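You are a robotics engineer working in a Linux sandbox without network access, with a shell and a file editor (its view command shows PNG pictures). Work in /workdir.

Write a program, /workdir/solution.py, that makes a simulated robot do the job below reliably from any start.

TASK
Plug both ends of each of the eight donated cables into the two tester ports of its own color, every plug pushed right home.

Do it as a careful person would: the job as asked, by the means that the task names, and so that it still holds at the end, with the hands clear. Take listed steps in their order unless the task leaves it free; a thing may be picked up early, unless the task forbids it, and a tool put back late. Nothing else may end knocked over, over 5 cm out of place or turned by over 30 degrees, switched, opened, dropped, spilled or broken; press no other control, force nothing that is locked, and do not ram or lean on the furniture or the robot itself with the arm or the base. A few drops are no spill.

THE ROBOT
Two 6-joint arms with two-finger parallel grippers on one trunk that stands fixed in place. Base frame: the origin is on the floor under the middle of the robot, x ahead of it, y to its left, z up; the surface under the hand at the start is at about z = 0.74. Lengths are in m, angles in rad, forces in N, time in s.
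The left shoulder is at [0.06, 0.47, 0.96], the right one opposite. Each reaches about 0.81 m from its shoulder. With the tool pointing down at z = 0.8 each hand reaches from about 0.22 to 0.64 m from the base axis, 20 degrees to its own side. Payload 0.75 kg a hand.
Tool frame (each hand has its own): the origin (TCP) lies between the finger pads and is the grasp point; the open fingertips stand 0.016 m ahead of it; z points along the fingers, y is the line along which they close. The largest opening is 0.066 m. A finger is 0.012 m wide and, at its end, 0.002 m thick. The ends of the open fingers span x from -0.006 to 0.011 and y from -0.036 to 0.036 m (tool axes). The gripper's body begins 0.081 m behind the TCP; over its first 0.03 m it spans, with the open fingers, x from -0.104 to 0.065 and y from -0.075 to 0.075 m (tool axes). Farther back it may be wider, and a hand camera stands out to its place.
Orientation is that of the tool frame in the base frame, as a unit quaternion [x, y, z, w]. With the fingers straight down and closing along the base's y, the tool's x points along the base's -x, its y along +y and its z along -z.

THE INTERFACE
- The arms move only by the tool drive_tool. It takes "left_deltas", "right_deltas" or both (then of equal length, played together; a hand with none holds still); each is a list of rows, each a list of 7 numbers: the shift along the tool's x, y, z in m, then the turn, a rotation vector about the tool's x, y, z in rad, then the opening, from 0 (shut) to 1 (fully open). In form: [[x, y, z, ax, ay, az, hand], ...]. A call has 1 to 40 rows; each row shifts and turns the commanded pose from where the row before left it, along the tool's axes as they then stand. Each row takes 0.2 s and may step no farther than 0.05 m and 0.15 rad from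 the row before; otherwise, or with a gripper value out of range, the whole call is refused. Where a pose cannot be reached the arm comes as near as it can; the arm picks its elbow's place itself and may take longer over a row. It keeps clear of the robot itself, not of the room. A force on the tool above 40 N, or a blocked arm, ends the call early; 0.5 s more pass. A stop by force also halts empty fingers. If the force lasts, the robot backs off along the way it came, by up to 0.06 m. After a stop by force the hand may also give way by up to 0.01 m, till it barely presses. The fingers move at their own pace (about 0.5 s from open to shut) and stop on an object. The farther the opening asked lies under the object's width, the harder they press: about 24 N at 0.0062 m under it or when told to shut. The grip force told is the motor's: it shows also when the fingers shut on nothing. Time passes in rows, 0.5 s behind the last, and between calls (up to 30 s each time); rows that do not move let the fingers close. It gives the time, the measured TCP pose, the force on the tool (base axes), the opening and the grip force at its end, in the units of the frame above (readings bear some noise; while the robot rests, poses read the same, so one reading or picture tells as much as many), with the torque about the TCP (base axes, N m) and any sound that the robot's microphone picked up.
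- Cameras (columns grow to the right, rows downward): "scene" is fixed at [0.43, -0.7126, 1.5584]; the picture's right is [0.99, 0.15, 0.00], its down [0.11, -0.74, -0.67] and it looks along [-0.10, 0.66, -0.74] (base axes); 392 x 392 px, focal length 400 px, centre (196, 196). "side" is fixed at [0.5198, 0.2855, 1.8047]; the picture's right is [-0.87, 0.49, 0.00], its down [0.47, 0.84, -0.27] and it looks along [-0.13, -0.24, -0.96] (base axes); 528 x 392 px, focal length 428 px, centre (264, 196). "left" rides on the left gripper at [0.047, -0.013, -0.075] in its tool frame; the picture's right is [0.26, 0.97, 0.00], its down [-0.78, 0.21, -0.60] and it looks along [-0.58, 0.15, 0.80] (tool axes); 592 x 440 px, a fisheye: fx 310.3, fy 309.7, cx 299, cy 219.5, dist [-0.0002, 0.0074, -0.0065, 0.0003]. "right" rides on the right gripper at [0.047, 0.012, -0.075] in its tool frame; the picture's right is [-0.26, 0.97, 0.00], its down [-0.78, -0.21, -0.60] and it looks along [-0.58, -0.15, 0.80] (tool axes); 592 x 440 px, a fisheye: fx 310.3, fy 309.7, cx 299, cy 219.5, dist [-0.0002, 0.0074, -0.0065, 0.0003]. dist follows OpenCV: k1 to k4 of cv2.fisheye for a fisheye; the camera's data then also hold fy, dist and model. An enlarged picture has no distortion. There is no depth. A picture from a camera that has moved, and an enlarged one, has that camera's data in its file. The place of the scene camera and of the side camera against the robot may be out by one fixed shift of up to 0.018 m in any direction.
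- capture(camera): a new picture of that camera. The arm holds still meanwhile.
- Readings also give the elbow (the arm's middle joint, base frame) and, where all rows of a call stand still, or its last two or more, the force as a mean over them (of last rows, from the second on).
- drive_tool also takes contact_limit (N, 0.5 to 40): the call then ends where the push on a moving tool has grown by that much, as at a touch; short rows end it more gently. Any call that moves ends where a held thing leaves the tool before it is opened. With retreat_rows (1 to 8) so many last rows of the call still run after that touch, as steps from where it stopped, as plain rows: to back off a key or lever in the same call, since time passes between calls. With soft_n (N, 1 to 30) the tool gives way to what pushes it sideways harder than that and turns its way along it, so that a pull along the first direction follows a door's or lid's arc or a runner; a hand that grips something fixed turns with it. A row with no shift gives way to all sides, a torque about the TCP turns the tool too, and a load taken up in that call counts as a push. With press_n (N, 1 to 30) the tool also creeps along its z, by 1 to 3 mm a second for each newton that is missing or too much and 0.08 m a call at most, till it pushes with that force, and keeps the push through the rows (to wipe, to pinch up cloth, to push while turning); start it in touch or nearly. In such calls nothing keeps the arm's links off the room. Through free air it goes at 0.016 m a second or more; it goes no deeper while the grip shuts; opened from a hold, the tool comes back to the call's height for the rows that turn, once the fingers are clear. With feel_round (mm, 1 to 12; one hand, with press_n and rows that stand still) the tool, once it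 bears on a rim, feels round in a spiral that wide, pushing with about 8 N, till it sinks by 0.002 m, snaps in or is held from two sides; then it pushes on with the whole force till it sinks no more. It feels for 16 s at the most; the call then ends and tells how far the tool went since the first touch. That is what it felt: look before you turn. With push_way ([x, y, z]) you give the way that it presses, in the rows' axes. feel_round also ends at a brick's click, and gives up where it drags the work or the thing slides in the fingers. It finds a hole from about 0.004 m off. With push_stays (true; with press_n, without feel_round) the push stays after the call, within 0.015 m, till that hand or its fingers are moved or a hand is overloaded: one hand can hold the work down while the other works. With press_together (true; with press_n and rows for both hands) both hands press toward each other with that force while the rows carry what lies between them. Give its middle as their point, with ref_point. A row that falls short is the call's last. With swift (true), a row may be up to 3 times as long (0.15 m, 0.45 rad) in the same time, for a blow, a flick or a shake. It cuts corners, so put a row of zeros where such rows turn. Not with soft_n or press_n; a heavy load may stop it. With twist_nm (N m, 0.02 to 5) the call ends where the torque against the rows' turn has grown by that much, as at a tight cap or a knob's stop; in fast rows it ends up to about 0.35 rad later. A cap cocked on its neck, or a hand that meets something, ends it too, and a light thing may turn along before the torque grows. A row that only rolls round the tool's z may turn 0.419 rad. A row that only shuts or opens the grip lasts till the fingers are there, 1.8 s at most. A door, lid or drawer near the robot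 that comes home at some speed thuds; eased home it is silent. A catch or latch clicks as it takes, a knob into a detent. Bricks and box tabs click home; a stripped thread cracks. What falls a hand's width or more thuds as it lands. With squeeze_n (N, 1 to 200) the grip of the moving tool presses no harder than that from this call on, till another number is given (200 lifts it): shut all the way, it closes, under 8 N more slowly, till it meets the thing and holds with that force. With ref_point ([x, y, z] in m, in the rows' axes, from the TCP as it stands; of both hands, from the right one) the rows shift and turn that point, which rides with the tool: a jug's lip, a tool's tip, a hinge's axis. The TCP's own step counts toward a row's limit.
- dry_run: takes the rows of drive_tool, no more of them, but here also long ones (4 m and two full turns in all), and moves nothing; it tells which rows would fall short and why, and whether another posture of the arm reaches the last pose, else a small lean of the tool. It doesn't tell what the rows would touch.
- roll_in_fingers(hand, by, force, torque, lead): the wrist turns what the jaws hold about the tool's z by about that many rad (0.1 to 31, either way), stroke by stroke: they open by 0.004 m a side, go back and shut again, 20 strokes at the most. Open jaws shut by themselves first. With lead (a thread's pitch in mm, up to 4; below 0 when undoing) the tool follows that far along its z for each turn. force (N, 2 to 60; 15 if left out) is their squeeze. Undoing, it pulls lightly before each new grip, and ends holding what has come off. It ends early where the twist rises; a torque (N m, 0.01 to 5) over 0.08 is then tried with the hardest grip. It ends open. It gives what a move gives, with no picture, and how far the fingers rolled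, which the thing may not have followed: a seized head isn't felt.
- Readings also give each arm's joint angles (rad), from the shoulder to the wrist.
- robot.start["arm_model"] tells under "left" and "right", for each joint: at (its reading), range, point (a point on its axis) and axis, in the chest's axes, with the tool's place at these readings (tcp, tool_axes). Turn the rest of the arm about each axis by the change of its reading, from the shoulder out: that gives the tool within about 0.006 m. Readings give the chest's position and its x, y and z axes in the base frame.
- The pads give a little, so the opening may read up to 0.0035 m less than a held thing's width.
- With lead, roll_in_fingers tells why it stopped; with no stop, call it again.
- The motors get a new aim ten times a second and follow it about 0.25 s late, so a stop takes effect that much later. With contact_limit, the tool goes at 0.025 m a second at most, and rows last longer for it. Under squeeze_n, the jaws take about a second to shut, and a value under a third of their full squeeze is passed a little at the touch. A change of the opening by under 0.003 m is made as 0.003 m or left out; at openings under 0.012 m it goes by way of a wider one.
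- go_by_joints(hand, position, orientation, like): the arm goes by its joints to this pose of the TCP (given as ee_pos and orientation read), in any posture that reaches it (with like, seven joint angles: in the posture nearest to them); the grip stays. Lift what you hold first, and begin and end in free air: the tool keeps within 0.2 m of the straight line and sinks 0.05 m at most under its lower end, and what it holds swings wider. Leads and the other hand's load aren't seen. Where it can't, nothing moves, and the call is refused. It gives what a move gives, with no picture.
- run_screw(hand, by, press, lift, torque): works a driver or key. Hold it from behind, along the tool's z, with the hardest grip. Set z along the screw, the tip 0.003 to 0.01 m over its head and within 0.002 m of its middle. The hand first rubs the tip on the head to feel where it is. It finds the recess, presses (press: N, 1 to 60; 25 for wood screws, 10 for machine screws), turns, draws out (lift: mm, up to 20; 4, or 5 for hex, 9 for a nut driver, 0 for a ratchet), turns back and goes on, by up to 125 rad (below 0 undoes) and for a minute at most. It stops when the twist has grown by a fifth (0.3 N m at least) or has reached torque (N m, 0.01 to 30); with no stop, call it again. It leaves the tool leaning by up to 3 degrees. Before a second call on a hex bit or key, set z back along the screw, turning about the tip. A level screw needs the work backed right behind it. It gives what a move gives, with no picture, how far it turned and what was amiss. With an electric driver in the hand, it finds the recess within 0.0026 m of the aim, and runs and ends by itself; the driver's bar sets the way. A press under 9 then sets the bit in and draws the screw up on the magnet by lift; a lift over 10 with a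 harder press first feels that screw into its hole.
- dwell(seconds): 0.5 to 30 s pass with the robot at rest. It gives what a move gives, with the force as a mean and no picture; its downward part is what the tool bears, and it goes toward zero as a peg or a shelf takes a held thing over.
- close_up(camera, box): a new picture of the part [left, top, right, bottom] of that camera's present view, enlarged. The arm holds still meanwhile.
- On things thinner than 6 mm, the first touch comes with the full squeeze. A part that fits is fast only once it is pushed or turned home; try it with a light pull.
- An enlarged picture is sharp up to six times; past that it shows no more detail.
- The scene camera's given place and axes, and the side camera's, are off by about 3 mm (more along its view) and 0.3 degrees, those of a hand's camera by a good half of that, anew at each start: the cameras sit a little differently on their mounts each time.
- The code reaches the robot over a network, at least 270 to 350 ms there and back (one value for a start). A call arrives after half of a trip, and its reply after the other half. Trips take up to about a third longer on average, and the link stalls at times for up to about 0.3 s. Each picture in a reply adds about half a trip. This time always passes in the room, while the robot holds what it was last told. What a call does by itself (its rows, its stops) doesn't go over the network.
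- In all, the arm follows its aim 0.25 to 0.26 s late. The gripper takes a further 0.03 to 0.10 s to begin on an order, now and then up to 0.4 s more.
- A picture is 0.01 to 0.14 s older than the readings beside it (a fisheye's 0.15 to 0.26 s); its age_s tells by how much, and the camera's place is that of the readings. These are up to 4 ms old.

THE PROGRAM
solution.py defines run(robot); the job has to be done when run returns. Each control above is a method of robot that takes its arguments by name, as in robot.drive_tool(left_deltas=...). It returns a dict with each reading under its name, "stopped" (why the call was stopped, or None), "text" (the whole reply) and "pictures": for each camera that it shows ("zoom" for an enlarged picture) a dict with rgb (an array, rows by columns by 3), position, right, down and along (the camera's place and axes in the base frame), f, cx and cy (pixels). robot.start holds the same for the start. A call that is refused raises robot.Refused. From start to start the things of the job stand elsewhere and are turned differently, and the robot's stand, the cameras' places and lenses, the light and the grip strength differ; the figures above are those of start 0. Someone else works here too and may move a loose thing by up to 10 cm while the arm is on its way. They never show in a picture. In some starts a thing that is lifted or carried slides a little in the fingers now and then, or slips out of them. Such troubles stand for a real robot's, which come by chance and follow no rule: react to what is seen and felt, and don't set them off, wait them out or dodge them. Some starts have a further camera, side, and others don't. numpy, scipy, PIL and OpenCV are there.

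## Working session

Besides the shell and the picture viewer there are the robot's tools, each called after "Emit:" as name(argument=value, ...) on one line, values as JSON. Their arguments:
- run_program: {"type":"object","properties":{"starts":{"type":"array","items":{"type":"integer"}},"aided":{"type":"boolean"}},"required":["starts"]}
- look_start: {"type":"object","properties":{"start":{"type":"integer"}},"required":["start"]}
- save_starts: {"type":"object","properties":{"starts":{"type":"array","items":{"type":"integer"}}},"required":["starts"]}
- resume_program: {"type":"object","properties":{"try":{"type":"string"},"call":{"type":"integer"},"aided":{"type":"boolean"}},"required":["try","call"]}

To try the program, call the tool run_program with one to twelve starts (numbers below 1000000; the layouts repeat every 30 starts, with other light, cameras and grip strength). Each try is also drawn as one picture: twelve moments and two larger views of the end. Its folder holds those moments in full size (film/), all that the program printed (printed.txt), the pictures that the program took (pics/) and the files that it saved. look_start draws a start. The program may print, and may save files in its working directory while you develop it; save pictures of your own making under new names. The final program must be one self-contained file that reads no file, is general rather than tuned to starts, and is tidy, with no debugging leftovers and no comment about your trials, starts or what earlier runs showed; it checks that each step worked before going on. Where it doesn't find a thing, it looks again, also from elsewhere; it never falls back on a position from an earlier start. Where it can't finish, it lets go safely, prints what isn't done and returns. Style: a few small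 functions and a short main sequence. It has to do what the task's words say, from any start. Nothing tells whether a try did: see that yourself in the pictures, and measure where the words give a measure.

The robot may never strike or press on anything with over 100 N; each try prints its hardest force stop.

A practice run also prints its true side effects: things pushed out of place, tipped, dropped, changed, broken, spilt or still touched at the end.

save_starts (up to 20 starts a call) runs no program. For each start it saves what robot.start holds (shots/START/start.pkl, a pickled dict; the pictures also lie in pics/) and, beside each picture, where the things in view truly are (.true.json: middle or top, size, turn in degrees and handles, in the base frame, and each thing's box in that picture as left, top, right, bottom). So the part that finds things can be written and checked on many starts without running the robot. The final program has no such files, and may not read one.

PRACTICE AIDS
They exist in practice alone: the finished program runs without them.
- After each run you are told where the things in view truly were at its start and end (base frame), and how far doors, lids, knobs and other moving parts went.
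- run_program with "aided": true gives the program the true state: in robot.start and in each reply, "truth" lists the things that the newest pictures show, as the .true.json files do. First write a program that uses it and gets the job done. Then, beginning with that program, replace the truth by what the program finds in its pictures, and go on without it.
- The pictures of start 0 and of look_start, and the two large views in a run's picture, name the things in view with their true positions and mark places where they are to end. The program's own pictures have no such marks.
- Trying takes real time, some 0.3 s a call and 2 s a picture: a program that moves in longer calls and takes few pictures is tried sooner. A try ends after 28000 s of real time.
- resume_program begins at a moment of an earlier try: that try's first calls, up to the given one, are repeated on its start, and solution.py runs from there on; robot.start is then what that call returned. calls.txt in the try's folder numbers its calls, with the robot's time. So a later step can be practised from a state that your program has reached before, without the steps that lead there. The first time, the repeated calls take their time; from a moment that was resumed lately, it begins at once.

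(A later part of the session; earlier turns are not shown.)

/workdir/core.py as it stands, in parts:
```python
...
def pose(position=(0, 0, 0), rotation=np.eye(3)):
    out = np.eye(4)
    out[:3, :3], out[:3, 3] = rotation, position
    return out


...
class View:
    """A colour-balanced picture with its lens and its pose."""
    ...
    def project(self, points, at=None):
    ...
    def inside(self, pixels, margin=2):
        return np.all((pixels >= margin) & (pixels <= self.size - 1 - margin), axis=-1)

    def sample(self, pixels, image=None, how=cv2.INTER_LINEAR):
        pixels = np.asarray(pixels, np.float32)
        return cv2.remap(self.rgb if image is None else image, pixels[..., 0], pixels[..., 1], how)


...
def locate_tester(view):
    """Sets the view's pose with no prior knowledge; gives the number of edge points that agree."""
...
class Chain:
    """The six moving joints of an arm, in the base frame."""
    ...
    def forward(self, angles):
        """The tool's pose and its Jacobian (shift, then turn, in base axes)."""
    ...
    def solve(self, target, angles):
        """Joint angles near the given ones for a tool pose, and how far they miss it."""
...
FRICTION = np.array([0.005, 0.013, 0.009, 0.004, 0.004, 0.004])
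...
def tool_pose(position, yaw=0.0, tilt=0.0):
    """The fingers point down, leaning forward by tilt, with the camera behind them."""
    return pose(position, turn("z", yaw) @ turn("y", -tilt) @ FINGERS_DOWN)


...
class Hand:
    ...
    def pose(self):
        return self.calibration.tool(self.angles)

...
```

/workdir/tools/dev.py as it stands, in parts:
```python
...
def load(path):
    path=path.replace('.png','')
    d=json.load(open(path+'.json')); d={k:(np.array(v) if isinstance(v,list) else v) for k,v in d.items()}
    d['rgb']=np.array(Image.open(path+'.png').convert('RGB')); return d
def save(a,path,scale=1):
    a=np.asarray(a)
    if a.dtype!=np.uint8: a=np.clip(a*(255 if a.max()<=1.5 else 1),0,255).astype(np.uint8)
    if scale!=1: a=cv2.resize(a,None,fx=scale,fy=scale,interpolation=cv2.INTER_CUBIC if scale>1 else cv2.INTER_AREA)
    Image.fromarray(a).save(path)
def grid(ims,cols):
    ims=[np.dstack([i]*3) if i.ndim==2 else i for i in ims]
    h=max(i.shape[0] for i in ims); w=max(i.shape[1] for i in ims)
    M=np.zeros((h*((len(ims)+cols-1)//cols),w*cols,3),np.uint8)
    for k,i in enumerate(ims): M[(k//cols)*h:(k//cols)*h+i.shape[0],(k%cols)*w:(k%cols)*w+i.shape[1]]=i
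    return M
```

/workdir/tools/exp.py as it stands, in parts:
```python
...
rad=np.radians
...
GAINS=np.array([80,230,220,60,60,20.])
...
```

```bash
cd /workdir; cat src/d_hand.py tools/exp.py tools/dev.py; cat solution.py
```

```text
# ---------------------------------------------------------------- the arms

FULL_OPENING = 0.066
FINGERS_DOWN = np.diag([-1.0, 1.0, -1.0])
FRICTION = np.array([0.005, 0.013, 0.009, 0.004, 0.004, 0.004])
SAG = np.array([0, -0.006, 0, 0, 0, 0])
RUN_UP = np.array([0.016, 0.044, 0.028, 0.016, 0.016, 0.016])


def tool_pose(position, yaw=0.0, tilt=0.0):
    """The fingers point down, leaning forward by tilt, with the camera behind them."""
    return pose(position, turn("z", yaw) @ turn("y", -tilt) @ FINGERS_DOWN)


def shifted(where, shift):
    return pose(shift) @ where


class Hand:
    """One arm and its camera. Poses are in the tester's frame, but for read and aim, which are the robot's own."""

    def __init__(self, robot, side):
        self.robot, self.side, self.chain = robot, side, Chain(robot.start, side)
        self.take(robot.start)
        self.aim, self.opening = self.read, FULL_OPENING
        view = View(robot.start["pictures"][side])
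        locate_tester(view)
        self.gains, self.calibration = view.gains, Calibration(self.chain, view)
        self.calibration.learn(view, self.angles)

    def take(self, reply):
        self.reply = reply
        self.read = pose(reply[self.side + "_ee_pos"], Rotation.from_quat(reply[self.side + "_orientation"]).as_matrix())
        self.angles = self.chain.solve(self.read, np.array(reply[self.side + "_joint angles"])[self.chain.used])[0]
        self.width, self.force = reply[self.side + "_width"], np.array(reply[self.side + "_force"])

    @property
    def pose(self):
        return self.calibration.tool(self.angles)

    def angles_for(self, target, near=None):
        return self.calibration.angles(target, self.angles if near is None else near)

    def drive(self, steps, **options):
        for first in range(0, len(steps), 40):
            rows = [[float(v) for v in (*step, self.opening / FULL_OPENING)] for step in steps[first:first + 40]]
            self.take(self.robot.drive_tool(**{self.side + "_deltas": rows}, **options))
            for row in rows:
                self.aim = self.aim @ twist(row)
            if self.reply["stopped"]:
                self.aim = self.read
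                break
        return self.reply["stopped"]

    def command(self, *postures, stride=0.025, rest=1, **options):
        """Sends the tool along straight lines through the poses of these joint angles."""
        now, steps = self.aim, []
        for angles in postures:
            target = self.chain.forward(angles)[0]
            shift, spin = target[:3, 3] - now[:3, 3], untwist(inverse(now) @ target)[3:]
            count = int(max(np.linalg.norm(shift) / stride, np.linalg.norm(spin) / 0.1)) + 1
            for i in range(count):
                axes = now[:3, :3] @ Rotation.from_rotvec(spin * i / count).as_matrix()
                steps.append(np.r_[shift @ axes, spin] / count)
            now = target
        return self.drive(steps + [np.zeros(6)] * rest, **options)

    def move(self, *targets, **options):
        """Goes through these poses to within some millimetres, leading each joint by its usual friction."""
        last, postures = self.angles, []
        for target in targets:
            angles = self.angles_for(target, last)[0]
            postures.append(angles + SAG + FRICTION * np.clip((angles - last) / 0.004, -1, 1))
            last = angles
        return self.command(*postures, **options)

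    def arrive(self, target, way, tolerance, tries=4):
        """Comes to target along way, again and again, till the joints' friction is made up for.

        Gives the joint lead that does so and the run-up that makes it repeat.
        """
        goal = self.angles_for(target)[0]
        axes = self.calibration.tool(goal)[:3, :3] @ self.chain.forward(goal)[0][:3, :3].T
        signs = np.sign(np.linalg.solve(self.chain.forward(goal)[1], np.r_[way @ axes, 0, 0, 0]))
        lead, run_up = SAG + FRICTION * signs, RUN_UP * signs
        for _ in range(tries):
            self.command(goal + lead - run_up, goal + lead, stride=0.01, soft_n=30)
            lead = lead + goal - self.angles
            0 and print('  arrive', np.round(1000 * (self.pose[:3, 3] - target[:3, 3]), 1), np.round(1000 * (self.angles - goal), 1))
            if np.linalg.norm(untwist(inverse(target) @ self.pose) * (1, 1, 1, 0.04, 0.04, 0.04)) < tolerance:
                break
        return lead, run_up

    def grip(self, opening, rest=2, **options):
        self.opening = opening
        return self.drive([np.zeros(6)] * rest, **options)

    def look(self):
        view = View(self.robot.capture(camera=self.side)["pictures"][self.side])
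        self.gains = view.gains
        view.locked = self.calibration.learn(view, self.angles)
        return view

    def look_at(self, view, point, half):
        """An enlarged picture of what lies within half (m) of the point; view is a whole one from this place."""
        size = min(half * view.focal[0] / np.linalg.norm(point - view.pose[:3, 3]), 200)
        centre = np.clip(view.project(point), size, view.size - size)
        box = [int(v) for v in np.r_[centre - size, centre + size]]
        zoom = View(self.robot.close_up(camera=self.side, box=box)["pictures"]["zoom"], self.gains)
        zoom.pose = self.calibration.camera(zoom, self.angles)
        return zoom
import sys; sys.path[:0]=['/workdir']
from core import *
import pickle
np.set_printoptions(precision=2,suppress=True,linewidth=170)
rad=np.radians
def mm(T):
    x=untwist(T); return np.r_[x[:3]*1000,np.degrees(x[3:])]
def err(A,B):
    return np.r_[(A[:3,3]-B[:3,3])*1000, np.degrees(Rotation.from_matrix(A[:3,:3]@B[:3,:3].T).as_rotvec())]
def lag(h): return (h.chain.solve(h.aim,h.angles)[0]-h.angles)
def yaw_of(T): return np.arctan2(T[1,0],T[0,0])
def pack(v):
    v=__import__('copy').copy(v); v.rgb=(np.clip(v.rgb,0,1)*255).astype(np.uint8); return v
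def unpack(v):
    v.rgb=v.rgb.astype(np.float32)/255; return v
FLAT=[.005,.005,1e-4,1e-4,1e-4,.15]
def tour(h):
    sg=1 if h.side=='left' else -1; found={}
    for y,z,yaw,x in ((0.3,0.2,0,-0.25),(0.18,0.18,15,-0.25),(0.05,0.18,-10,-0.25),(0.1,0.1,10,-0.12),(0.3,0.1,-10,-0.12)):
        h.move(tool_pose([x,sg*y,z],rad(sg*yaw),rad(18))); v=h.look(); t=TableMap(v)
        for c in range(8):
            for sc,w in spot_plugs(t,c):
                if sc>1.1 and not any(np.linalg.norm(w[:3,3]-o[:3,3])<0.015 for o in found.get(c,[])): found.setdefault(c,[]).append(w)
    return found
def grab(h,c,w,tilt=20,dx=-0.004,zt=0.0205):
    G=lambda w,up=0: tool_pose(np.r_[carry(w,[dx,0,0])[:2],zt+up],yaw_of(w),rad(tilt))
    h.opening=0.05
    h.move(shifted(h.pose,[0,0,0.12-h.pose[2,3]]),G(w,0.1),G(w,0.04)); v=h.look(); z=h.look_at(v,w[:3,3],0.034)
    fits=[]
    for k in set(PORT_KINDS[c]):
        w0=w.copy(); w0[2,3]=k.height/2
        f=fit_plug(z,c,k,w0,FLAT,(0.005,0.003,0.0015,0.001)); fits.append((f[1],k,f[0]))
    sh,k,w=max(fits,key=lambda f:f[0]); print('plug',COLOURS[c],k.name,[round(f[0],2) for f in fits],mm(w))
    h.opening=k.width+0.014
    h.arrive(G(w,0.008),np.array([0,0,-1.]),0.002,2); h.arrive(G(w),np.array([0,0,-1.]),0.001)
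    h.grip(0.0,3); v=h.look(); z=h.look_at(v,w[:3,3],0.03)
    w2,sh=fit_plug(z,c,k,w,FLAT,(0.004,0.002,0.001,0.001))
    held=inverse(h.pose)@w2; print('gripped',h.width,h.reply[h.side+'_grasp_force'],'share',sh,'moved',mm(inverse(w)@w2),'held',mm(inverse(tool_pose([0,0,0],0,rad(tilt)).T.T)@np.eye(4))[:0],mm(tool_pose([0,0,0],0,rad(tilt))@held))
    return k,held
def inhand(h,c,k,held,tag=''):
    v=h.look(); w=h.pose@held; z=h.look_at(v,w[:3,3],0.03)
    w2,sh=fit_plug(z,c,k,w,[.004,.001,.004,.01,.1,.02],(0.003,0.0015,0.001))
    print(' inhand',tag,v.locked,h.calibration.last[0],'share %.2f'%sh,'shift',mm(inverse(w)@w2)); return inverse(h.pose)@w2
def tip(h,k,held,port):
    w=inverse(port)@h.pose@held; return np.r_[carry(w,[HALF_BODY+k.tip,0,0])*1000,mm(w)[3:]]
def say(h,k,held,port,tag):
    t=h.reply['text']; 
    print(' ',tag,'tip',tip(h,k,held,port),'F',h.force,h.reply['stopped'] or '',[l for l in t.split('\n') if 'sound' in l or 'click' in l or 'felt' in l or 'sank' in l])
GAINS=np.array([80,230,220,60,60,20.])
def push(h,k,held,port,lead,run_up,fmax=24,step=0.0015,verbose=True):
    at=lambda d: port@pose([d-HALF_BODY-k.tip,0,0])@inverse(held)
    q=lambda d: h.angles_for(at(d))[0]
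    depth=lambda: carry(inverse(port)@h.pose@held,[HALF_BODY+k.tip,0,0])[0]
    h.command(q(-0.008)+lead-run_up,q(-0.008)+lead,q(-0.002)+lead,stride=0.005,soft_n=30); say(h,k,held,port,'start')
    force,trim=0,np.zeros(6)
    for i in range(45):
        d=depth(); goal=q(d); trim+=0.7*(goal-h.angles)
        J=h.chain.forward(goal)[1]; way=(h.pose[:3,:3]@h.read[:3,:3].T).T@[1,0,0]
        h.command(q(d+step)+lead+trim+J[:3].T@way*force/GAINS,stride=0.003,soft_n=30)
        adv=depth()-d
        if verbose: say(h,k,held,port,'f=%.1f'%force)
        if h.reply['stopped'] or force>=fmax: break
        force=min(max(0,force+1500*(step-adv)),fmax)
    print('  trim',trim*1000,'lead',lead*1000)
    h.command(q(depth())+lead+trim-FRICTION*np.sign(run_up),stride=0.003,soft_n=30); say(h,k,held,port,'relax')
def say(h,k,held,port,tag):
    std=('time_s','left','right','chest')
    print(' ',tag,np.round(tip(h,k,held,port),1),np.round(h.force),[l[:150] for l in h.reply['text'].split('\n') if not l.startswith(std)] or '')
def say(h,k,held,port,tag):
    print(' ',tag,np.round(tip(h,k,held,port),1),np.round(h.force),[l[:40] for l in h.reply['text'].split('\n') if l.startswith(('heard','stopped'))] or '')
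def push(h,k,held,port,lead,run_up,fmax=24,step=0.0015,verbose=False):
    at=lambda d: port@pose([d-HALF_BODY-k.tip,0,0])@inverse(held)
    q=lambda d: h.angles_for(at(d))[0]
    depth=lambda: carry(inverse(port)@h.pose@held,[HALF_BODY+k.tip,0,0])[0]
    h.command(q(-0.008)+lead-run_up,q(-0.008)+lead,q(-0.002)+lead,stride=0.005,soft_n=30)
    force,trim=0,np.zeros(6); trace=''
    for i in range(45):
        d=depth(); goal=q(d); trim+=0.5*(goal-h.angles)
        J=h.chain.forward(goal)[1]; way=(h.pose[:3,:3]@h.read[:3,:3].T).T@[1,0,0]
        h.command(q(d+step)+lead+trim+J[:3].T@way*force/GAINS,stride=0.003,soft_n=30)
        adv=depth()-d; trace+=' %.1f@%d/%d'%(depth()*1000,force,np.linalg.norm(h.force))
        if h.reply['stopped'] or force>=fmax or 'snap' in h.reply['text']: break
        force=min(max(0,force+1500*(step-adv)),fmax)
    print('  push',trace); say(h,k,held,port,'end')
    h.command(q(depth())+lead+trim-FRICTION*np.sign(run_up),stride=0.003,soft_n=30)
def tour(h):
    sg=1 if h.side=='left' else -1; found={}
    for y,z,yaw,x in ((0.3,0.2,0,-0.25),(0.18,0.18,15,-0.25),(0.05,0.18,-10,-0.25),(0.1,0.1,10,-0.12),(0.3,0.1,-10,-0.12)):
        h.move(tool_pose([x,sg*y,z],rad(sg*yaw),rad(18))); v=h.look(); t=TableMap(v)
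        for c in range(8):
            for sc,w in spot_plugs(t,c):
                if sc>1.0: found.setdefault(c,[]).append((sc,w))
    for c in found:
        keep=[]
        for sc,w in sorted(found[c],key=lambda f:-f[0]):
            if not any(np.linalg.norm(w[:3,3]-o[:3,3])<0.02 for o in keep): keep.append(w)
        found[c]=sorted(keep[:2],key=lambda w:-w[1,3])
    return found
def grab(h,c,w,tilt=20,dx=-0.004,zt=0.0205):
    G=lambda w,up=0: tool_pose(np.r_[carry(w,[dx,0,0])[:2],zt+up],yaw_of(w),rad(tilt))
    h.opening=0.05
    h.move(shifted(h.pose,[0,0,0.12-h.pose[2,3]]),G(w,0.1),G(w,0.04)); v=h.look(); z=h.look_at(v,w[:3,3],0.034)
    fits=[]
    for k in set(PORT_KINDS[c]):
        w0=w.copy(); w0[2,3]=k.height/2
        f=fit_plug(z,c,k,w0,FLAT,(0.005,0.003,0.0015,0.001)); fits.append((f[1],k,f[0]))
    sh,k,w=max(fits,key=lambda f:f[0]); print('plug',COLOURS[c],k.name,mm(w))
    h.opening=k.width+0.014
    h.arrive(G(w,0.008),np.array([0,0,-1.]),0.002,2); h.arrive(G(w),np.array([0,0,-1.]),0.001)
    h.grip(0.0,3); v=h.look(); z=h.look_at(v,w[:3,3],0.03)
    w=pose(w[:3,3],h.pose[:3,:3]@inverse(tool_pose([0,0,0],0,rad(tilt)))[:3,:3])
    w2,sh=fit_plug(z,c,k,w,[.005,.005,1e-5,1e-3,.005,.003],(0.004,0.002,0.001,0.001),True)
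    held=inverse(h.pose)@w2; print('gripped',h.width,'share %.2f'%sh,'held',mm(tool_pose([0,0,0],0,rad(tilt))@held))
    return k,held
def inhand(h,c,k,held,tag=''):
    v=h.look(); w=h.pose@held; z=h.look_at(v,w[:3,3],0.03)
    w2,sh=fit_plug(z,c,k,w,[.004,.001,.004,.003,.1,.003],(0.002,0.0015,0.001),True)
    print(' inhand',tag,v.locked,'share %.2f'%sh,'shift',mm(inverse(w)@w2)); return inverse(h.pose)@w2
def views(h,p,log,tag):
    h.opening=0.066
    for dy,yaw,tilt in ((0,0,10),(0.05,-35,15),(-0.05,35,15)):
        h.move(tool_pose([min(p[0],-0.04)-0.07,p[1]+dy,0.11],rad(yaw),rad(tilt))); v=h.look(); z=h.look_at(v,np.array(p),0.08); log.append((tag,pack(v),pack(z)))
import json, numpy as np, cv2, glob, pickle
from PIL import Image
np.set_printoptions(precision=4,suppress=True,linewidth=170)
def load(path):
    path=path.replace('.png','')
    d=json.load(open(path+'.json')); d={k:(np.array(v) if isinstance(v,list) else v) for k,v in d.items()}
    d['rgb']=np.array(Image.open(path+'.png').convert('RGB')); return d
def save(a,path,scale=1):
    a=np.asarray(a)
    if a.dtype!=np.uint8: a=np.clip(a*(255 if a.max()<=1.5 else 1),0,255).astype(np.uint8)
    if scale!=1: a=cv2.resize(a,None,fx=scale,fy=scale,interpolation=cv2.INTER_CUBIC if scale>1 else cv2.INTER_AREA)
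    Image.fromarray(a).save(path)
def grid(ims,cols):
    ims=[np.dstack([i]*3) if i.ndim==2 else i for i in ims]
    h=max(i.shape[0] for i in ims); w=max(i.shape[1] for i in ims)
    M=np.zeros((h*((len(ims)+cols-1)//cols),w*cols,3),np.uint8)
    for k,i in enumerate(ims): M[(k//cols)*h:(k//cols)*h+i.shape[0],(k%cols)*w:(k%cols)*w+i.shape[1]]=i
    return M
import sys; sys.path[:0]=['/workdir/tools']
from exp import *
def run(robot):
    L,R=Hand(robot,'left'),Hand(robot,'right'); log=[]
    R.move(tool_pose([-0.2,-0.3,0.25]))
    for h,jobs in ((L,((1,1,1,20),(0,0,0,20))),(R,((5,1,1,25),))):
      found=tour(h)
      for c,i,n,tilt in jobs:
        k,held=grab(h,c,found[c][i],tilt)
        port=pose([0,panel_y(c)+PORT_OFFSET*(1-2*n),PORT_Z])
        at=lambda gap,up=0,side=0: port@pose([-HALF_BODY-k.tip-gap,side,up])@inverse(held)
        h.move(shifted(h.pose,[-0.003,0,0.016]),at(0.025,-0.029)); inhand(h,c,k,held,'low'); h.move(at(0.025))
        if c==5:
          for up,side in ((0,0.0015),(-0.0015,0),(0.0015,-0.0015)):
            lead,run_up=h.arrive(at(0.002,up,side),np.array([1.,0,0]),0.0004); say(h,k,held,port,'before')
            h.drive([np.zeros(6)]*2,press_n=4,feel_round=3,push_way=[float(x) for x in h.pose[0,:3]]); say(h,k,held,port,'felt'); print([l for l in h.reply['text'].split('\n') if not l.startswith(('left_','right_','chest'))])
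            h.aim=h.read; h.move(at(0.03,-0.02)); held=inhand(h,c,k,held,'after feel'); h.move(at(0.02))
        lead,run_up=h.arrive(at(0.008),np.array([1.,0,0]),0.0004)
        push(h,k,held,port,lead,run_up)
        h.grip(k.width+0.012,3); h.move(shifted(h.pose,[-0.015,0,0.05]))
        views(h,[-0.07,panel_y(c)-0.02*(1-2*n),0.01],log,c)
      h.move(tool_pose([-0.2,0.3 if h is L else -0.3,0.25]))
    pickle.dump(log,open('log.pkl','wb'))
```

View /workdir/start0/pics/000_scene.png

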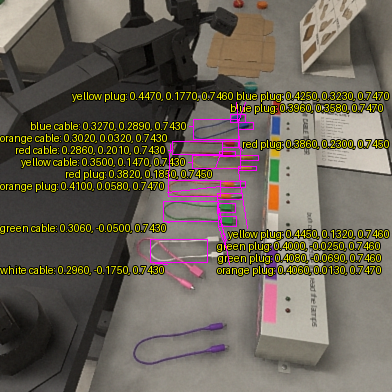

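```bash
cd /workdir; ls runs/016_start2 runs/016_start2/film shots/0 shots/0/pics; cat runs/016_start2/printed.txt | cut -c1-250 | head -60; cat tools/t_layout.py; python3 -c "
import json
d=json.load(open('shots/0/pics/000_scene.true.json'))
print(json.dumps(d)[:3000])"
```

```text
runs/016_start2:
calls.txt
film
film.png
log.pkl
pics
printed.txt
solution.py

runs/016_start2/film:
00_0s.png
01_21s.png
02_38s.png
03_62s.png
04_81s.png
05_99s.png
06_119s.png
07_141s.png
08_168s.png
09_229s.png
10_295s.png
11_330s.png

shots/0:
pics
start.pkl

shots/0/pics:
000_left.json
000_left.png
000_left.true.json
000_right.json
000_right.png
000_right.true.json
000_scene.json
000_scene.png
000_scene.true.json
000_side.json
000_side.png
000_side.true.json
plug blue network [-123.02  290.43    6.75    0.      0.      0.83]
gripped 0.0138 share 0.39 held [  4.46   0.54 -13.54   0.    -0.03  -0.01]
 inhand low True share 0.38 shift [ 0.17  0.28 -0.59  0.04 -0.59 -0.  ]
  push  -1.3@0/8 1.8@1/9 2.5@0/10 3.4@1/13 4.5@2/16 6.7@2/11 6.9@1/17 7.5@3/21 7.7@4/18 9.0@6/19 9.2@7/26 12.8@9/21
  end [12.8 -0.   0.5 -0.2 -0.3  0. ] [-19.   5.   8.] ['heard: snap']
plug red USB-A [-38.86 234.42   5.45  -0.    -0.    -3.56]
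gripped 0.0 share 0.00 held [  2.39  22.08 -55.54  -0.    -0.     0.  ]
 inhand low True share 0.00 shift [0. 0. 0. 0. 0. 0.]
  push  -1.0@0/7 0.9@0/7 2.7@0/7 4.1@0/7 5.6@0/8 6.5@0/7 9.4@0/5 10.7@0/7 12.6@0/7 13.8@0/6 15.5@0/8 17.1@0/7 17.2@0/9 17.0@2/9 17.1@4/17 17.3@6/14 17.4@8/17 17.6@10/16 17.7@12/19 17.6@14/23 17.8@17/22 17.9@19/24 17.9@21/29 17.9@23/35 17.7@24/33
  end [17.7  0.4 -0.8 -0.  -0.   0.4] [-33.   2.   6.] 
plug white USB-C [ -79.57 -148.32    5.19    0.     -0.     12.4 ]
gripped 0.0128 share 0.37 held [  3.66   0.41 -14.91  -0.    -0.38   0.01]
 inhand low True share 0.34 shift [-0.27 -0.01  0.13 -0.01 -0.43  0.  ]
  before [-2.7  1.3  0.1 -0.  -0.1  0. ] [-8. -6.  2.] 
  felt [ 3.3  0.3 -0.7 -0.8  1.9  1.3] [-3. -2.  2.] ['stopped in row 2 (right hand): it sank a']
['time_s: 228.6', "right joints allow a turn about the tool's z of: [2.094, -3.84]", 'the right tool went since the first touch: [0.0034, -0.0011, 0.0007]', 'stops so far: 6, the hardest at 53 N', 'stopped in row 2 (right hand): it sank and bears aga
 inhand after feel True share 0.36 shift [-0.39 -0.24  0.41 -0.02 -3.87  0.  ]
  before [-1.3 -0.1 -0.6 -0.1 -0.1  0.1] [-11.  -7.   2.] 
  felt [ 5.7  0.4 -0.9 -1.6  3.9  1.4] [-6. -5. -1.] ['heard: snap', 'stopped in row 2 (right hand): it sank a']
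['time_s: 255.4', "right joints allow a turn about the tool's z of: [2.269, -3.84]", 'the right tool went since the first touch: [0.0069, -0.001, 0.0012]', 'heard: snap', 'stops so far: 6, the hardest at 53 N', 'stopped in row 2 (right hand): it sank
 inhand after feel True share 0.28 shift [ 0.08  0.01  0.23 -0.01 -3.62  0.  ]
  before [-1.7 -1.4  2.6  0.5 -0.2 -0.3] [-6. -5.  3.] 
  felt [ 5.6  0.2  1.1 -0.5  2.1  0.9] [-6. -6. -2.] ['heard: snap', 'stopped in row 2 (right hand): it sank a']
['time_s: 280.0', "right joints allow a turn about the tool's z of: [2.269, -3.84]", 'the right tool went since the first touch: [0.0057, 0.0, 0.0004]', 'heard: snap', 'stops so far: 6, the hardest at 53 N', 'stopped in row 2 (right hand): it sank an
 inhand after feel True share 0.26 shift [-0.27  0.05 -0.16 -0.    1.58  0.  ]
  push  -1.6@0/13 -0.7@1/9 -0.4@2/9 0.4@4/12 0.6@5/16 1.1@7/18 1.8@8/10 2.0@9/21 2.3@11/26 3.1@13/22 5.5@14/23
  end [ 5.5  0.2 -0.2  0.3 -0.1  0.1] [-23.  -5.   0.] ['heard: snap']
import sys; sys.path[:0]=['/workdir','/workdir/tools']
from exp import *
from dev import load,json,glob
out={}
for s in range(30):
    tr=[t for t in json.load(open(glob.glob('shots/%d/pics/*scene*.true.json'%s)[0]))['things'] if 'plug' in t['name']]
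    A=[];B=[];allp={}
    for side in ('left','right'):
        v=View(load('shots/%d/pics/000_%s.png'%(s,side))); locate_tester(v); t=TableMap(v); F=v.read@inverse(v.pose)
        for c in range(8):
            for sc,w in spot_plugs(t,c):
                if sc<1.05: continue
                p=carry(F,w[:3,3]); 
                if not any(np.linalg.norm(w[:3,3]-o[:3,3])<0.015 for o in allp.get(c,[])): allp.setdefault(c,[]).append(w)
                m=[x for x in tr if x['name'].startswith(COLOURS[c])]
                if c in (0,1,3) and m:
                    d=[np.linalg.norm(np.array(x['centre'][:2])-p[:2]) for x in m]
                    if min(d)<0.035: A.append(w[:2,3]); B.append(m[int(np.argmin(d))]['centre'][:2])
    A=np.array(A);B=np.array(B)
    def res(x): return (A@turn('z',x[2])[:2,:2].T+x[:2]-B).ravel()
    x,_=robust_fit(res,spread([10,10,1]),0.003,np.r_[np.median(B-A,0),0],15)
    out[s]=(x,allp)
    print(s,'face %.3f %.3f yaw %.1f'%(x[0],x[1],np.degrees(x[2])),'res %.1f'%(np.median(abs(res(x)))*1000),'green ports y',np.round([x[1]+.0675,x[1]+.0225],3).tolist(),'green plugs',[np.round(np.r_[w[:2,3]@turn('z',x[2])[:2,:2].T+x[:2],np.degrees(yaw_of(w))],2).tolist() for w in allp.get(3,[])])
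pickle.dump(out,open('v/layouts.pkl','wb'))
{"time_s": 0.0, "things": [{"name": "red cable", "centre": [0.286, 0.201, 0.743], "corners": [[0.221, 0.208, 0.742], [0.22, 0.184, 0.742], [0.361, 0.183, 0.745], [0.364, 0.229, 0.745]], "top_z": 0.745, "box": [172, 141, 222, 154]}, {"name": "red plug", "centre": [0.386, 0.23, 0.745], "size": [0.017, 0.011, 0.047], "yaw": -86.0, "tilt": 90, "foot_top_z": [0.74, 0.751], "box": [222, 141, 238, 147]}, {"name": "red plug", "centre": [0.382, 0.185, 0.745], "size": [0.014, 0.01, 0.044], "yaw": -86.0, "tilt": 90, "foot_top_z": [0.74, 0.75], "box": [219, 151, 235, 156]}, {"name": "blue cable", "centre": [0.327, 0.289, 0.743], "corners": [[0.269, 0.275, 0.742], [0.285, 0.246, 0.742], [0.405, 0.311, 0.747], [0.376, 0.346, 0.747]], "top_z": 0.747, "box": [193, 119, 238, 139]}, {"name": "blue plug", "centre": [0.396, 0.358, 0.747], "size": [0.015, 0.014, 0.051], "yaw": -58.0, "tilt": 90, "foot_top_z": [0.74, 0.754], "box": [230, 114, 245, 122]}, {"name": "blue plug", "centre": [0.425, 0.323, 0.747], "size": [0.015, 0.014, 0.051], "yaw": -58.0, "tilt": 90, "foot_top_z": [0.74, 0.754], "box": [238, 122, 253, 129]}, {"name": "yellow cable", "centre": [0.35, 0.147, 0.743], "corners": [[0.295, 0.16, 0.742], [0.294, 0.127, 0.742], [0.421, 0.129, 0.746], [0.423, 0.175, 0.746]], "top_z": 0.746, "box": [192, 155, 240, 168]}, {"name": "yellow plug", "centre": [0.447, 0.177, 0.746], "size": [0.012, 0.012, 0.052], "yaw": -85.0, "tilt": 90, "foot_top_z": [0.74, 0.753], "box": [240, 155, 258, 160]}, {"name": "yellow plug", "centre": [0.445, 0.132, 0.746], "size": [0.012, 0.012, 0.052], "yaw": -85.0, "tilt": 90, "foot_top_z": [0.74, 0.752], "box": [238, 166, 256, 170]}, {"name": "green cable", "centre": [0.306, -0.05, 0.743], "corners": [[0.249, -0.036, 0.742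], [0.249, -0.069, 0.742], [0.386, -0.07, 0.746], [0.379, -0.025, 0.746]], "top_z": 0.746, "box": [163, 201, 218, 221]}, {"name": "green plug", "centre": [0.4, -0.025, 0.746], "size": [0.021, 0.012, 0.047], "yaw": -88.0, "tilt": 90, "foot_top_z": [0.74, 0.752], "box": [217, 203, 235, 212]}, {"name": "green plug", "centre": [0.408, -0.069, 0.746], "size": [0.021, 0.012, 0.047], "yaw": -88.0, "tilt": 90, "foot_top_z": [0.74, 0.752], "box": [218, 216, 236, 226]}, {"name": "orange cable", "centre": [0.302, 0.032, 0.743], "corners": [[0.244, 0.042, 0.742], [0.243, 0.015, 0.742], [0.374, 0.012, 0.747], [0.378, 0.057, 0.747]], "top_z": 0.748, "box": [168, 180, 220, 196]}, {"name": "orange plug", "centre": [0.41, 0.058, 0.747], "size": [0.015, 0.015, 0.068], "yaw": -87.0, "tilt": 90, "foot_top_z": [0.74, 0.755], "box": [220, 181, 245, 187]}, {"name": "orange plug", "centre": [0.406, 0.013, 0.747], "size": [0.015, 0.015, 0.068], "yaw": -87.0, "tilt": 90, "foot_top_z": [0.74, 0.755], "box": [217, 193, 242, 199]}, {"name": "white cable", "centre": [0.296, -0.175, 0.743], "corners": [[0.24, -0.17, 0.742], [0.247, -0.203, 0.742], [0.374, -0.18, 0.745], [0.358, -0.137, 0.745]], "top_z": 0.745, "box": [150, 239, 207, 262]}]}
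```

```bash
cd /workdir; cat > tools/t_over.py <<'E'
import sys; sys.path[:0]=['/workdir','/workdir/tools']
from exp import *
from dev import *
ims=[]
for s in range(30):
    x,y=np.indices((300,760))*0.00125+np.array([-0.36,-0.475])[:,None,None]
    out=np.zeros((300,760,3),np.float32); best=np.full((300,760),1e9)
    for side in ('left','right'):
        v=View(load('shots/%d/pics/000_%s.png'%(s,side))); locate_tester(v)
        P=np.dstack([x,y,np.full(x.shape,0.004)]); px=v.project(P); rgb=v.sample(px)
        d=np.linalg.norm(P-v.pose[:3,3],axis=2)+10*(~v.inside(px))+5*(cv2.GaussianBlur(rgb.max(2),(0,0),3)<0.2)
        m=d<best; out[m]=rgb[m]; best[m]=d[m]
    im=(np.clip(out[::-1,::-1],0,1)*255).astype(np.uint8).copy()
    cv2.putText(im,str(s),(5,25),0,0.8,(255,255,0),2); ims.append(im)
for k in range(3): save(grid(ims[10*k:10*k+10],2),'v/over%d.png'%k)
E
python3 tools/t_over.py
```

```text
(no output)
```

View /workdir/v/over0.png

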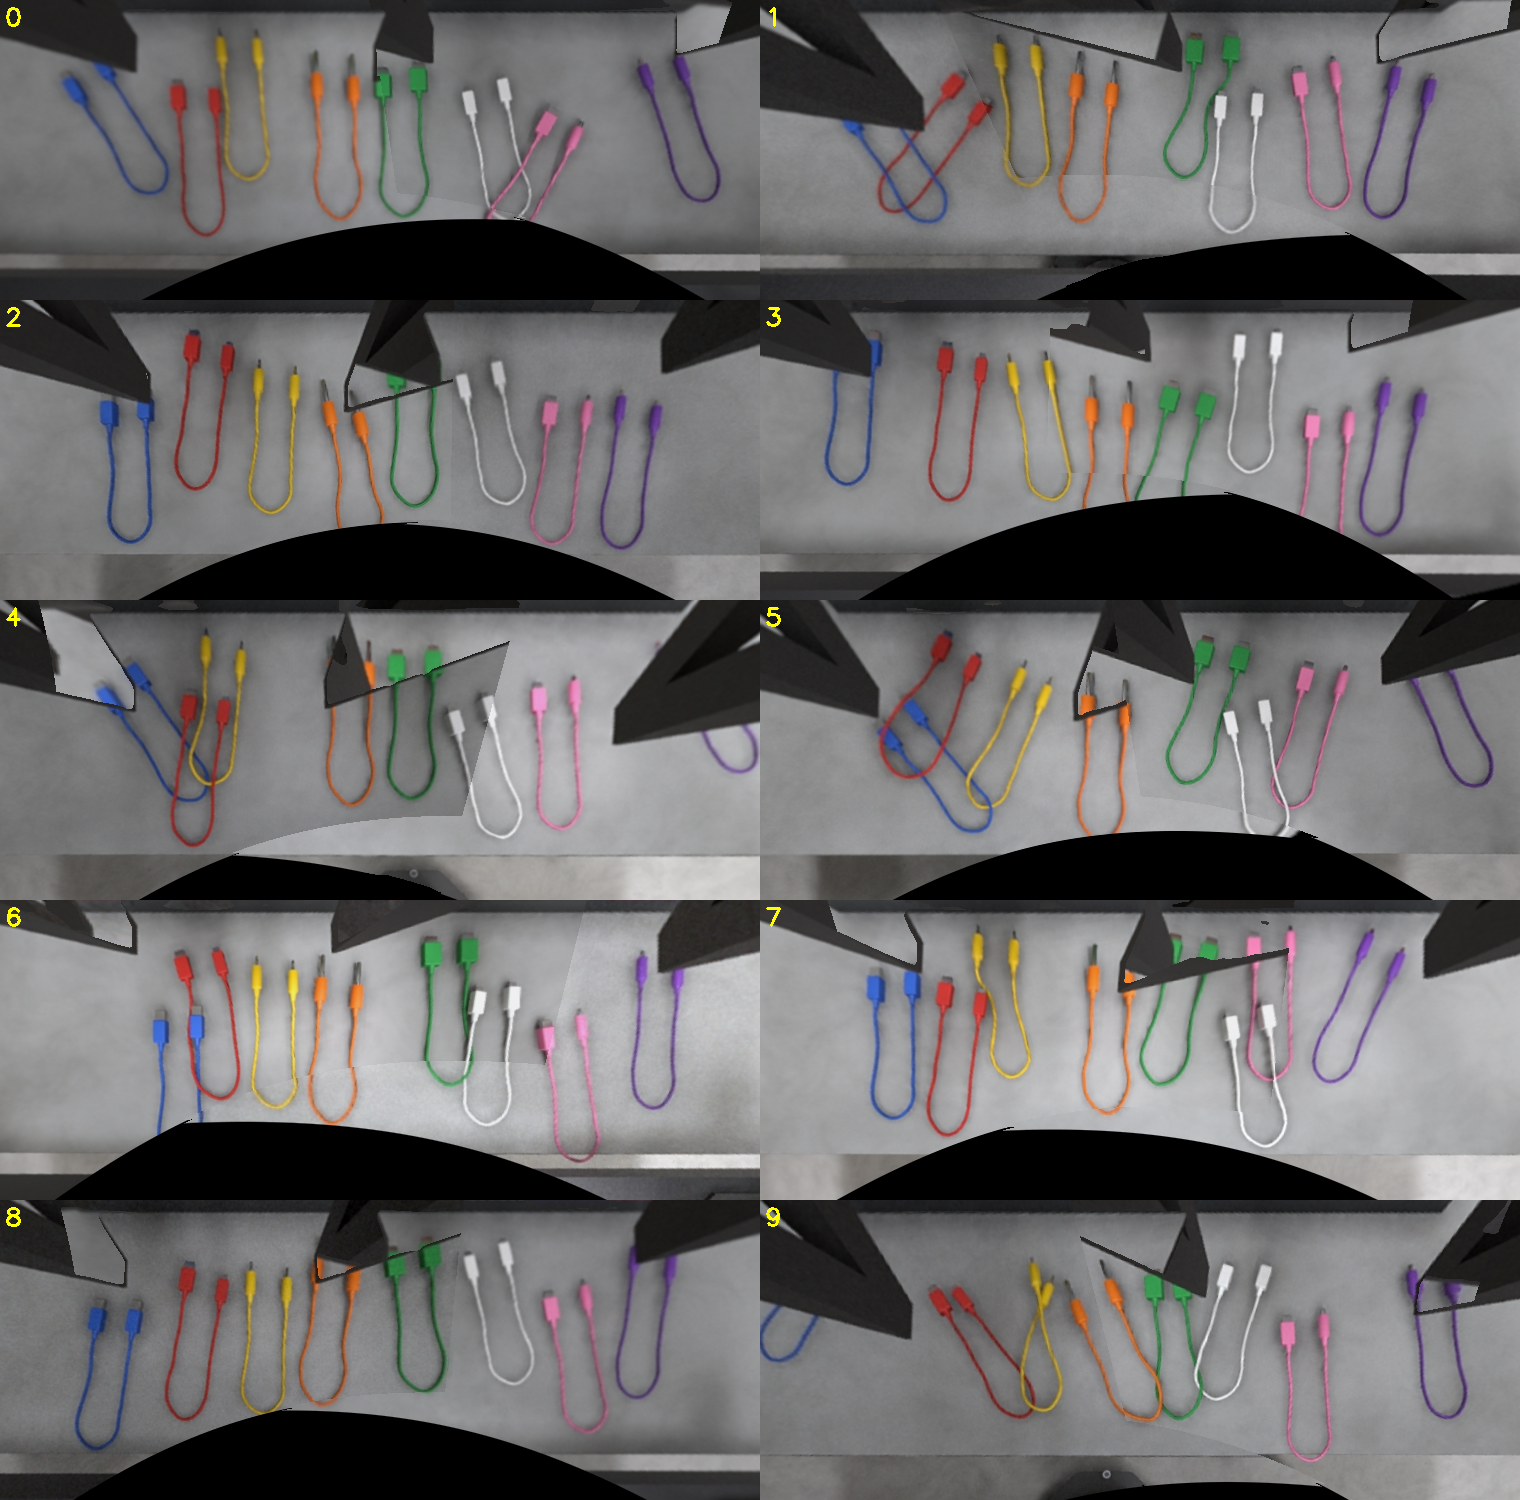

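View /workdir/runs/016_start2/film.png

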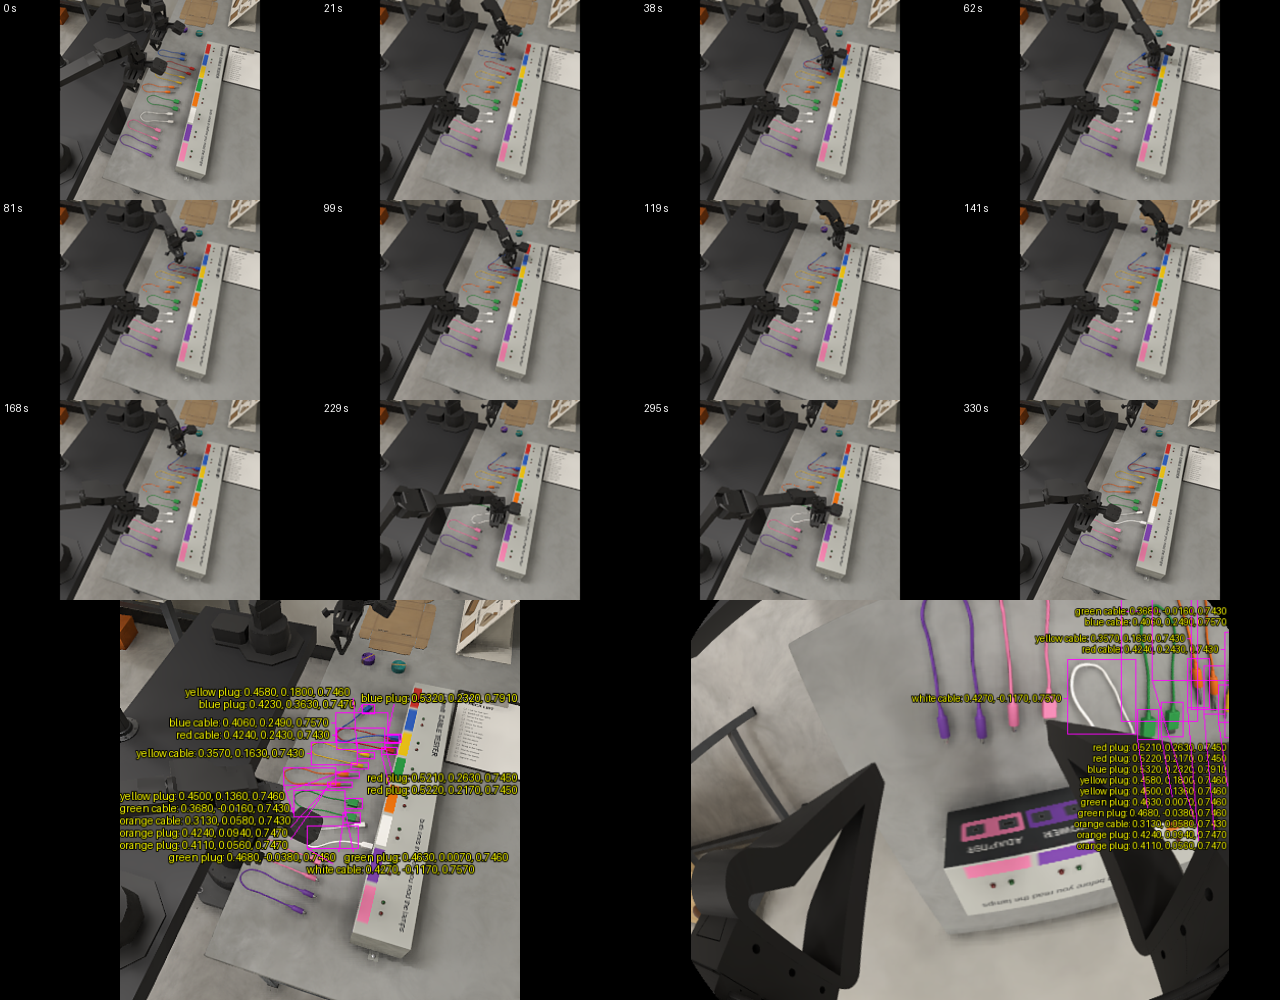

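```bash
cd /workdir; cat > tools/t_reach.py <<'E'
import sys; sys.path[:0]=['/workdir','/workdir/tools']
from exp import *
import time
st=pickle.load(open('shots/0/start.pkl','rb'))
ch=Chain(st,'left'); print(ch.limits.T, ch.home); print(ch.points, ch.axes)
TAU=GAINS*FRICTION
def cost(T):
    q,miss=ch.solve(T,np.array([0,0.3,1.3,0,1.2,0.]))
    if miss>1e-4: return 99,q
    J=ch.forward(q)[1]
    return np.linalg.norm(np.linalg.inv(J).T[:3],axis=0)@TAU,q
t0=time.time();n=0
for x,z in ((0.475,0.806),(0.525,0.806),(0.43,0.76),(0.37,0.76),(0.32,0.76),(0.27,0.76)):
    print('x',x,'z',z)
    for y in (0.45,0.37,0.3,0.2,0.1,0.05,0,-0.05,-0.1,-0.15):
        r=[cost(tool_pose([x,y,z],0,rad(t))) for t in (0,10,15,20,25,30,35,40,45)]; n+=9
        print('  y %5.2f'%y,' '.join('%3d'%c for c,q in r),'  j2',' '.join('%.1f'%q[2] for c,q in r[::2]),'  j4',' '.join('%.1f'%q[4] for c,q in r[::2]))
print((time.time()-t0)/n)
E
python3 tools/t_reach.py
```

```text
[[-3.05 -1.82  0.03 -3.05 -1.83 -3.05]
 [ 3.05  1.22  3.11  3.05  2.2   3.05]] [1.06 0.32 1.11 0.   1.74 1.05]
[[0.06 0.47 0.91]
 [0.06 0.47 0.96]
 [0.13 0.34 1.23]
 [0.23 0.17 1.26]
 [0.28 0.08 1.27]
 [0.28 0.08 1.16]] [[ 0.    0.   -1.  ]
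 [ 0.87  0.49  0.  ]
 [ 0.87  0.49  0.  ]
 [-0.49  0.86 -0.14]
 [ 0.87  0.49 -0.  ]
 [ 0.01 -0.02  1.  ]]
x 0.475 z 0.806
  y  0.45  20  20  20  21  22  29  30  24  23   j2 1.8 2.0 2.2 2.3 2.4   j4 0.9 0.5 0.2 -0.1 -0.4
  y  0.37  20  20  20  21  22  25  26  24  23   j2 1.8 2.0 2.1 2.2 2.3   j4 0.9 0.5 0.3 0.2 0.4
  y  0.30  21  20  20  21  21  22  23  23  22   j2 1.7 1.9 2.0 2.1 2.2   j4 0.9 0.6 0.4 0.3 0.4
  y  0.20  23  22  21  21  21  21  22  22  21   j2 1.4 1.6 1.8 1.9 2.0   j4 1.0 0.7 0.6 0.5 0.5
  y  0.10  32  27  25  24  24  23  23  22  22   j2 1.0 1.3 1.4 1.5 1.6   j4 1.2 0.9 0.8 0.7 0.7
  y  0.05  57  36  32  29  27  26  25  25  24   j2 0.6 1.0 1.2 1.3 1.4   j4 1.4 1.1 0.9 0.8 0.8
  y  0.00  99  99  65  47  39  35  32  31  29   j2 0.4 0.6 0.8 1.0 1.1   j4 1.5 1.3 1.1 0.9 0.9
  y -0.05  99  99  99  99  99  99  99  61  50   j2 0.2 0.4 0.0 0.5 0.7   j4 1.6 1.4 1.5 1.2 1.0
  y -0.10  99  99  99  99  99  99  99  99  99   j2 0.1 0.4 0.5 0.0 0.3   j4 1.6 1.4 1.2 1.4 1.2
  y -0.15  99  99  99  99  99  99  99  99  99   j2 0.1 0.4 0.4 0.0 0.1   j4 1.7 1.4 1.3 1.4 1.3
x 0.525 z 0.806
  y  0.45  22  21  21  21  21  23  44  25  23   j2 1.6 1.8 2.0 2.1 2.2   j4 1.0 0.6 0.3 0.0 -0.3
  y  0.37  22  21  21  21  21  22  25  25  23   j2 1.5 1.8 1.9 2.0 2.1   j4 1.0 0.6 0.4 0.2 0.3
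  y  0.30  23  22  21  21  21  22  23  23  22   j2 1.4 1.7 1.8 1.9 2.0   j4 1.0 0.7 0.4 0.3 0.4
  y  0.20  28  24  23  23  22  22  22  22  22   j2 1.1 1.4 1.6 1.7 1.8   j4 1.2 0.8 0.6 0.5 0.5
  y  0.10  67  36  32  29  27  26  25  24  24   j2 0.6 1.0 1.2 1.3 1.4   j4 1.5 1.0 0.8 0.7 0.6
  y  0.05  99 121  54  41  35  32  30  28  27   j2 0.0 0.6 0.9 1.1 1.2   j4 1.7 1.2 1.0 0.8 0.8
  y  0.00  99  99  99  99  99  66  49  41  37   j2 0.0 0.4 0.3 0.7 0.9   j4 1.7 1.3 1.3 1.0 0.9
  y -0.05  99  99  99  99  99  99  99  99  99   j2 0.0 0.4 0.4 0.0 0.0   j4 1.7 1.3 1.2 1.4 1.4
  y -0.10  99  99  99  99  99  99  99  99  99   j2 0.0 0.2 0.4 0.5 0.0   j4 1.7 1.5 1.2 1.1 1.2
  y -0.15  99  99  99  99  99  99  99  99  99   j2 0.0 0.2 0.4 0.4 0.0   j4 1.7 1.5 1.2 1.2 1.2
x 0.43 z 0.76
  y  0.45  20  21  22  24  47  25  24  24  24   j2 2.0 2.2 2.4 2.5 2.5   j4 0.6 0.3 -0.0 -0.3 -0.7
  y  0.37  20  21  21  24  28  26  24  24  24   j2 2.0 2.2 2.3 2.4 2.5   j4 0.7 0.3 0.1 0.3 0.6
  y  0.30  20  20  21  22  24  24  23  23  23   j2 1.9 2.1 2.2 2.3 2.3   j4 0.7 0.4 0.3 0.3 0.6
  y  0.20  21  21  21  21  21  22  22  21  21   j2 1.6 1.8 1.9 2.0 2.1   j4 0.8 0.6 0.4 0.4 0.6
  y  0.10  26  24  23  22  22  22  22  22  22   j2 1.3 1.5 1.6 1.7 1.7   j4 1.0 0.8 0.6 0.6 0.7
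  y  0.05  32  28  26  25  25  24  24  23  23   j2 1.0 1.2 1.3 1.4 1.5   j4 1.2 0.9 0.8 0.7 0.7
  y  0.00  76  40  35  32  30  29  28  27  26   j2 0.5 0.9 1.1 1.2 1.2   j4 1.4 1.1 0.9 0.8 0.8
  y -0.05  99  99  99  99  60  49  43  40  37   j2 0.4 0.2 0.6 0.8 0.9   j4 1.4 1.4 1.1 1.0 1.0
  y -0.10  99  99  99  99  99  99  99  99  99   j2 0.4 0.6 0.0 0.0 0.0   j4 1.4 1.2 1.4 1.4 1.6
  y -0.15  99  99  99  99  99  99  99  99  99   j2 0.4 0.5 0.0 0.1 0.4   j4 1.4 1.3 1.4 1.3 1.1
x 0.37 z 0.76
  y  0.45  21  22  25  70  27  27  27  28  29   j2 2.3 2.5 2.6 2.7 2.7   j4 0.5 0.1 -0.2 -0.5 -0.8
  y  0.37  20  22  24  30  29  27  26  26  99   j2 2.2 2.4 2.5 2.6 2.6   j4 0.6 0.2 0.2 0.5 0.8
  y  0.30  20  21  22  24  25  25  24  24  24   j2 2.1 2.3 2.4 2.4 2.5   j4 0.6 0.3 0.3 0.4 0.7
  y  0.20  20  20  21  21  22  22  22  22  21   j2 1.8 2.0 2.1 2.2 2.2   j4 0.7 0.5 0.4 0.5 0.7
  y  0.10  22  22  21  21  21  21  21  21  21   j2 1.5 1.7 1.7 1.8 1.8   j4 0.9 0.7 0.6 0.6 0.7
  y  0.05  25  24  23  23  23  22  22  22  22   j2 1.3 1.4 1.5 1.6 1.6   j4 1.0 0.8 0.7 0.7 0.8
  y  0.00  33  29  28  26  26  25  25  24  24   j2 1.0 1.2 1.3 1.3 1.4   j4 1.2 1.0 0.9 0.8 0.9
  y -0.05  99  51  43  38  35  33  32  31  30   j2 0.4 0.8 0.9 1.0 1.1   j4 1.5 1.2 1.0 1.0 1.0
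  y -0.10  99  99  99  99  99  99  99  99  99   j2 0.6 0.6 0.0 0.4 0.6   j4 1.4 1.3 1.7 1.2 1.2
  y -0.15  99  99  99  99  99  99  99  99  99   j2 0.5 0.0 0.1 0.5 0.0   j4 1.4 1.5 1.4 1.2 1.4
x 0.32 z 0.76
  y  0.45  22  26  50  32  30  31  33  34  36   j2 2.4 2.6 2.7 2.8 2.9   j4 0.4 0.0 -0.3 -0.6 -1.1
  y  0.37  22  25  31  33  30  29  99  99  99   j2 2.4 2.6 2.7 2.7 2.8   j4 0.5 0.2 0.3 0.6 0.9
  y  0.30  21  23  25  27  27  26  26  26  99   j2 2.3 2.4 2.5 2.6 2.6   j4 0.5 0.3 0.3 0.5 0.8
  y  0.20  20  21  21  22  22  22  22  22  22   j2 2.0 2.1 2.2 2.3 2.3   j4 0.7 0.4 0.4 0.5 0.7
  y  0.10  21  21  21  21  21  21  21  21  21   j2 1.7 1.8 1.9 1.9 1.9   j4 0.8 0.7 0.6 0.7 0.8
  y  0.05  23  22  22  22  22  22  21  21  21   j2 1.4 1.6 1.6 1.7 1.7   j4 0.9 0.8 0.7 0.7 0.8
  y  0.00  27  25  25  24  24  24  23  23  23   j2 1.2 1.3 1.4 1.4 1.5   j4 1.1 0.9 0.9 0.9 0.9
  y -0.05  43  35  33  31  30  29  28  28  28   j2 0.8 1.0 1.1 1.1 1.2   j4 1.3 1.1 1.0 1.0 1.0
  y -0.10  99  99  99  99  99  58  52  49  47   j2 0.0 0.4 0.5 0.7 0.7   j4 1.7 1.4 1.3 1.2 1.2
  y -0.15  99  99  99  99  99  99  99  99  99   j2 0.0 0.2 0.4 0.0 0.2   j4 1.6 1.5 1.3 1.5 1.4
x 0.27 z 0.76
  y  0.45  25  36  42  35  37  40  44  47  50   j2 2.6 2.8 2.9 3.0 3.0   j4 0.3 -0.1 -0.4 -0.8 -1.4
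  y  0.37  24  30  38  35  34  99  99  99  99   j2 2.5 2.7 2.8 2.9 2.9   j4 0.4 0.1 0.4 0.7 1.0
  y  0.30  22  25  28  29  28  28  28  99  99   j2 2.4 2.5 2.6 2.7 2.7   j4 0.4 0.2 0.3 0.6 0.8
  y  0.20  20  21  22  22  23  23  22  22  22   j2 2.1 2.3 2.3 2.3 2.4   j4 0.6 0.4 0.5 0.6 0.8
  y  0.10  20  20  21  21  21  21  21  21  21   j2 1.8 1.9 1.9 2.0 2.0   j4 0.8 0.6 0.6 0.7 0.8
  y  0.05  22  21  21  21  21  21  21  21  21   j2 1.6 1.7 1.7 1.7 1.8   j4 0.9 0.7 0.7 0.8 0.9
  y  0.00  25  24  23  23  23  23  23  23  22   j2 1.3 1.4 1.5 1.5 1.5   j4 1.0 0.9 0.9 0.9 1.0
  y -0.05  33  30  29  28  27  27  27  26  26   j2 1.0 1.1 1.2 1.2 1.2   j4 1.2 1.0 1.0 1.0 1.1
  y -0.10  99  68  56  50  46  43  42  41  40   j2 0.4 0.6 0.7 0.8 0.8   j4 1.5 1.3 1.2 1.2 1.2
  y -0.15  99  99  99  99  99  99  99  99  99   j2 0.1 0.4 0.0 0.0 0.0   j4 1.6 1.4 1.6 1.5 1.6
0.001606436570485433
```

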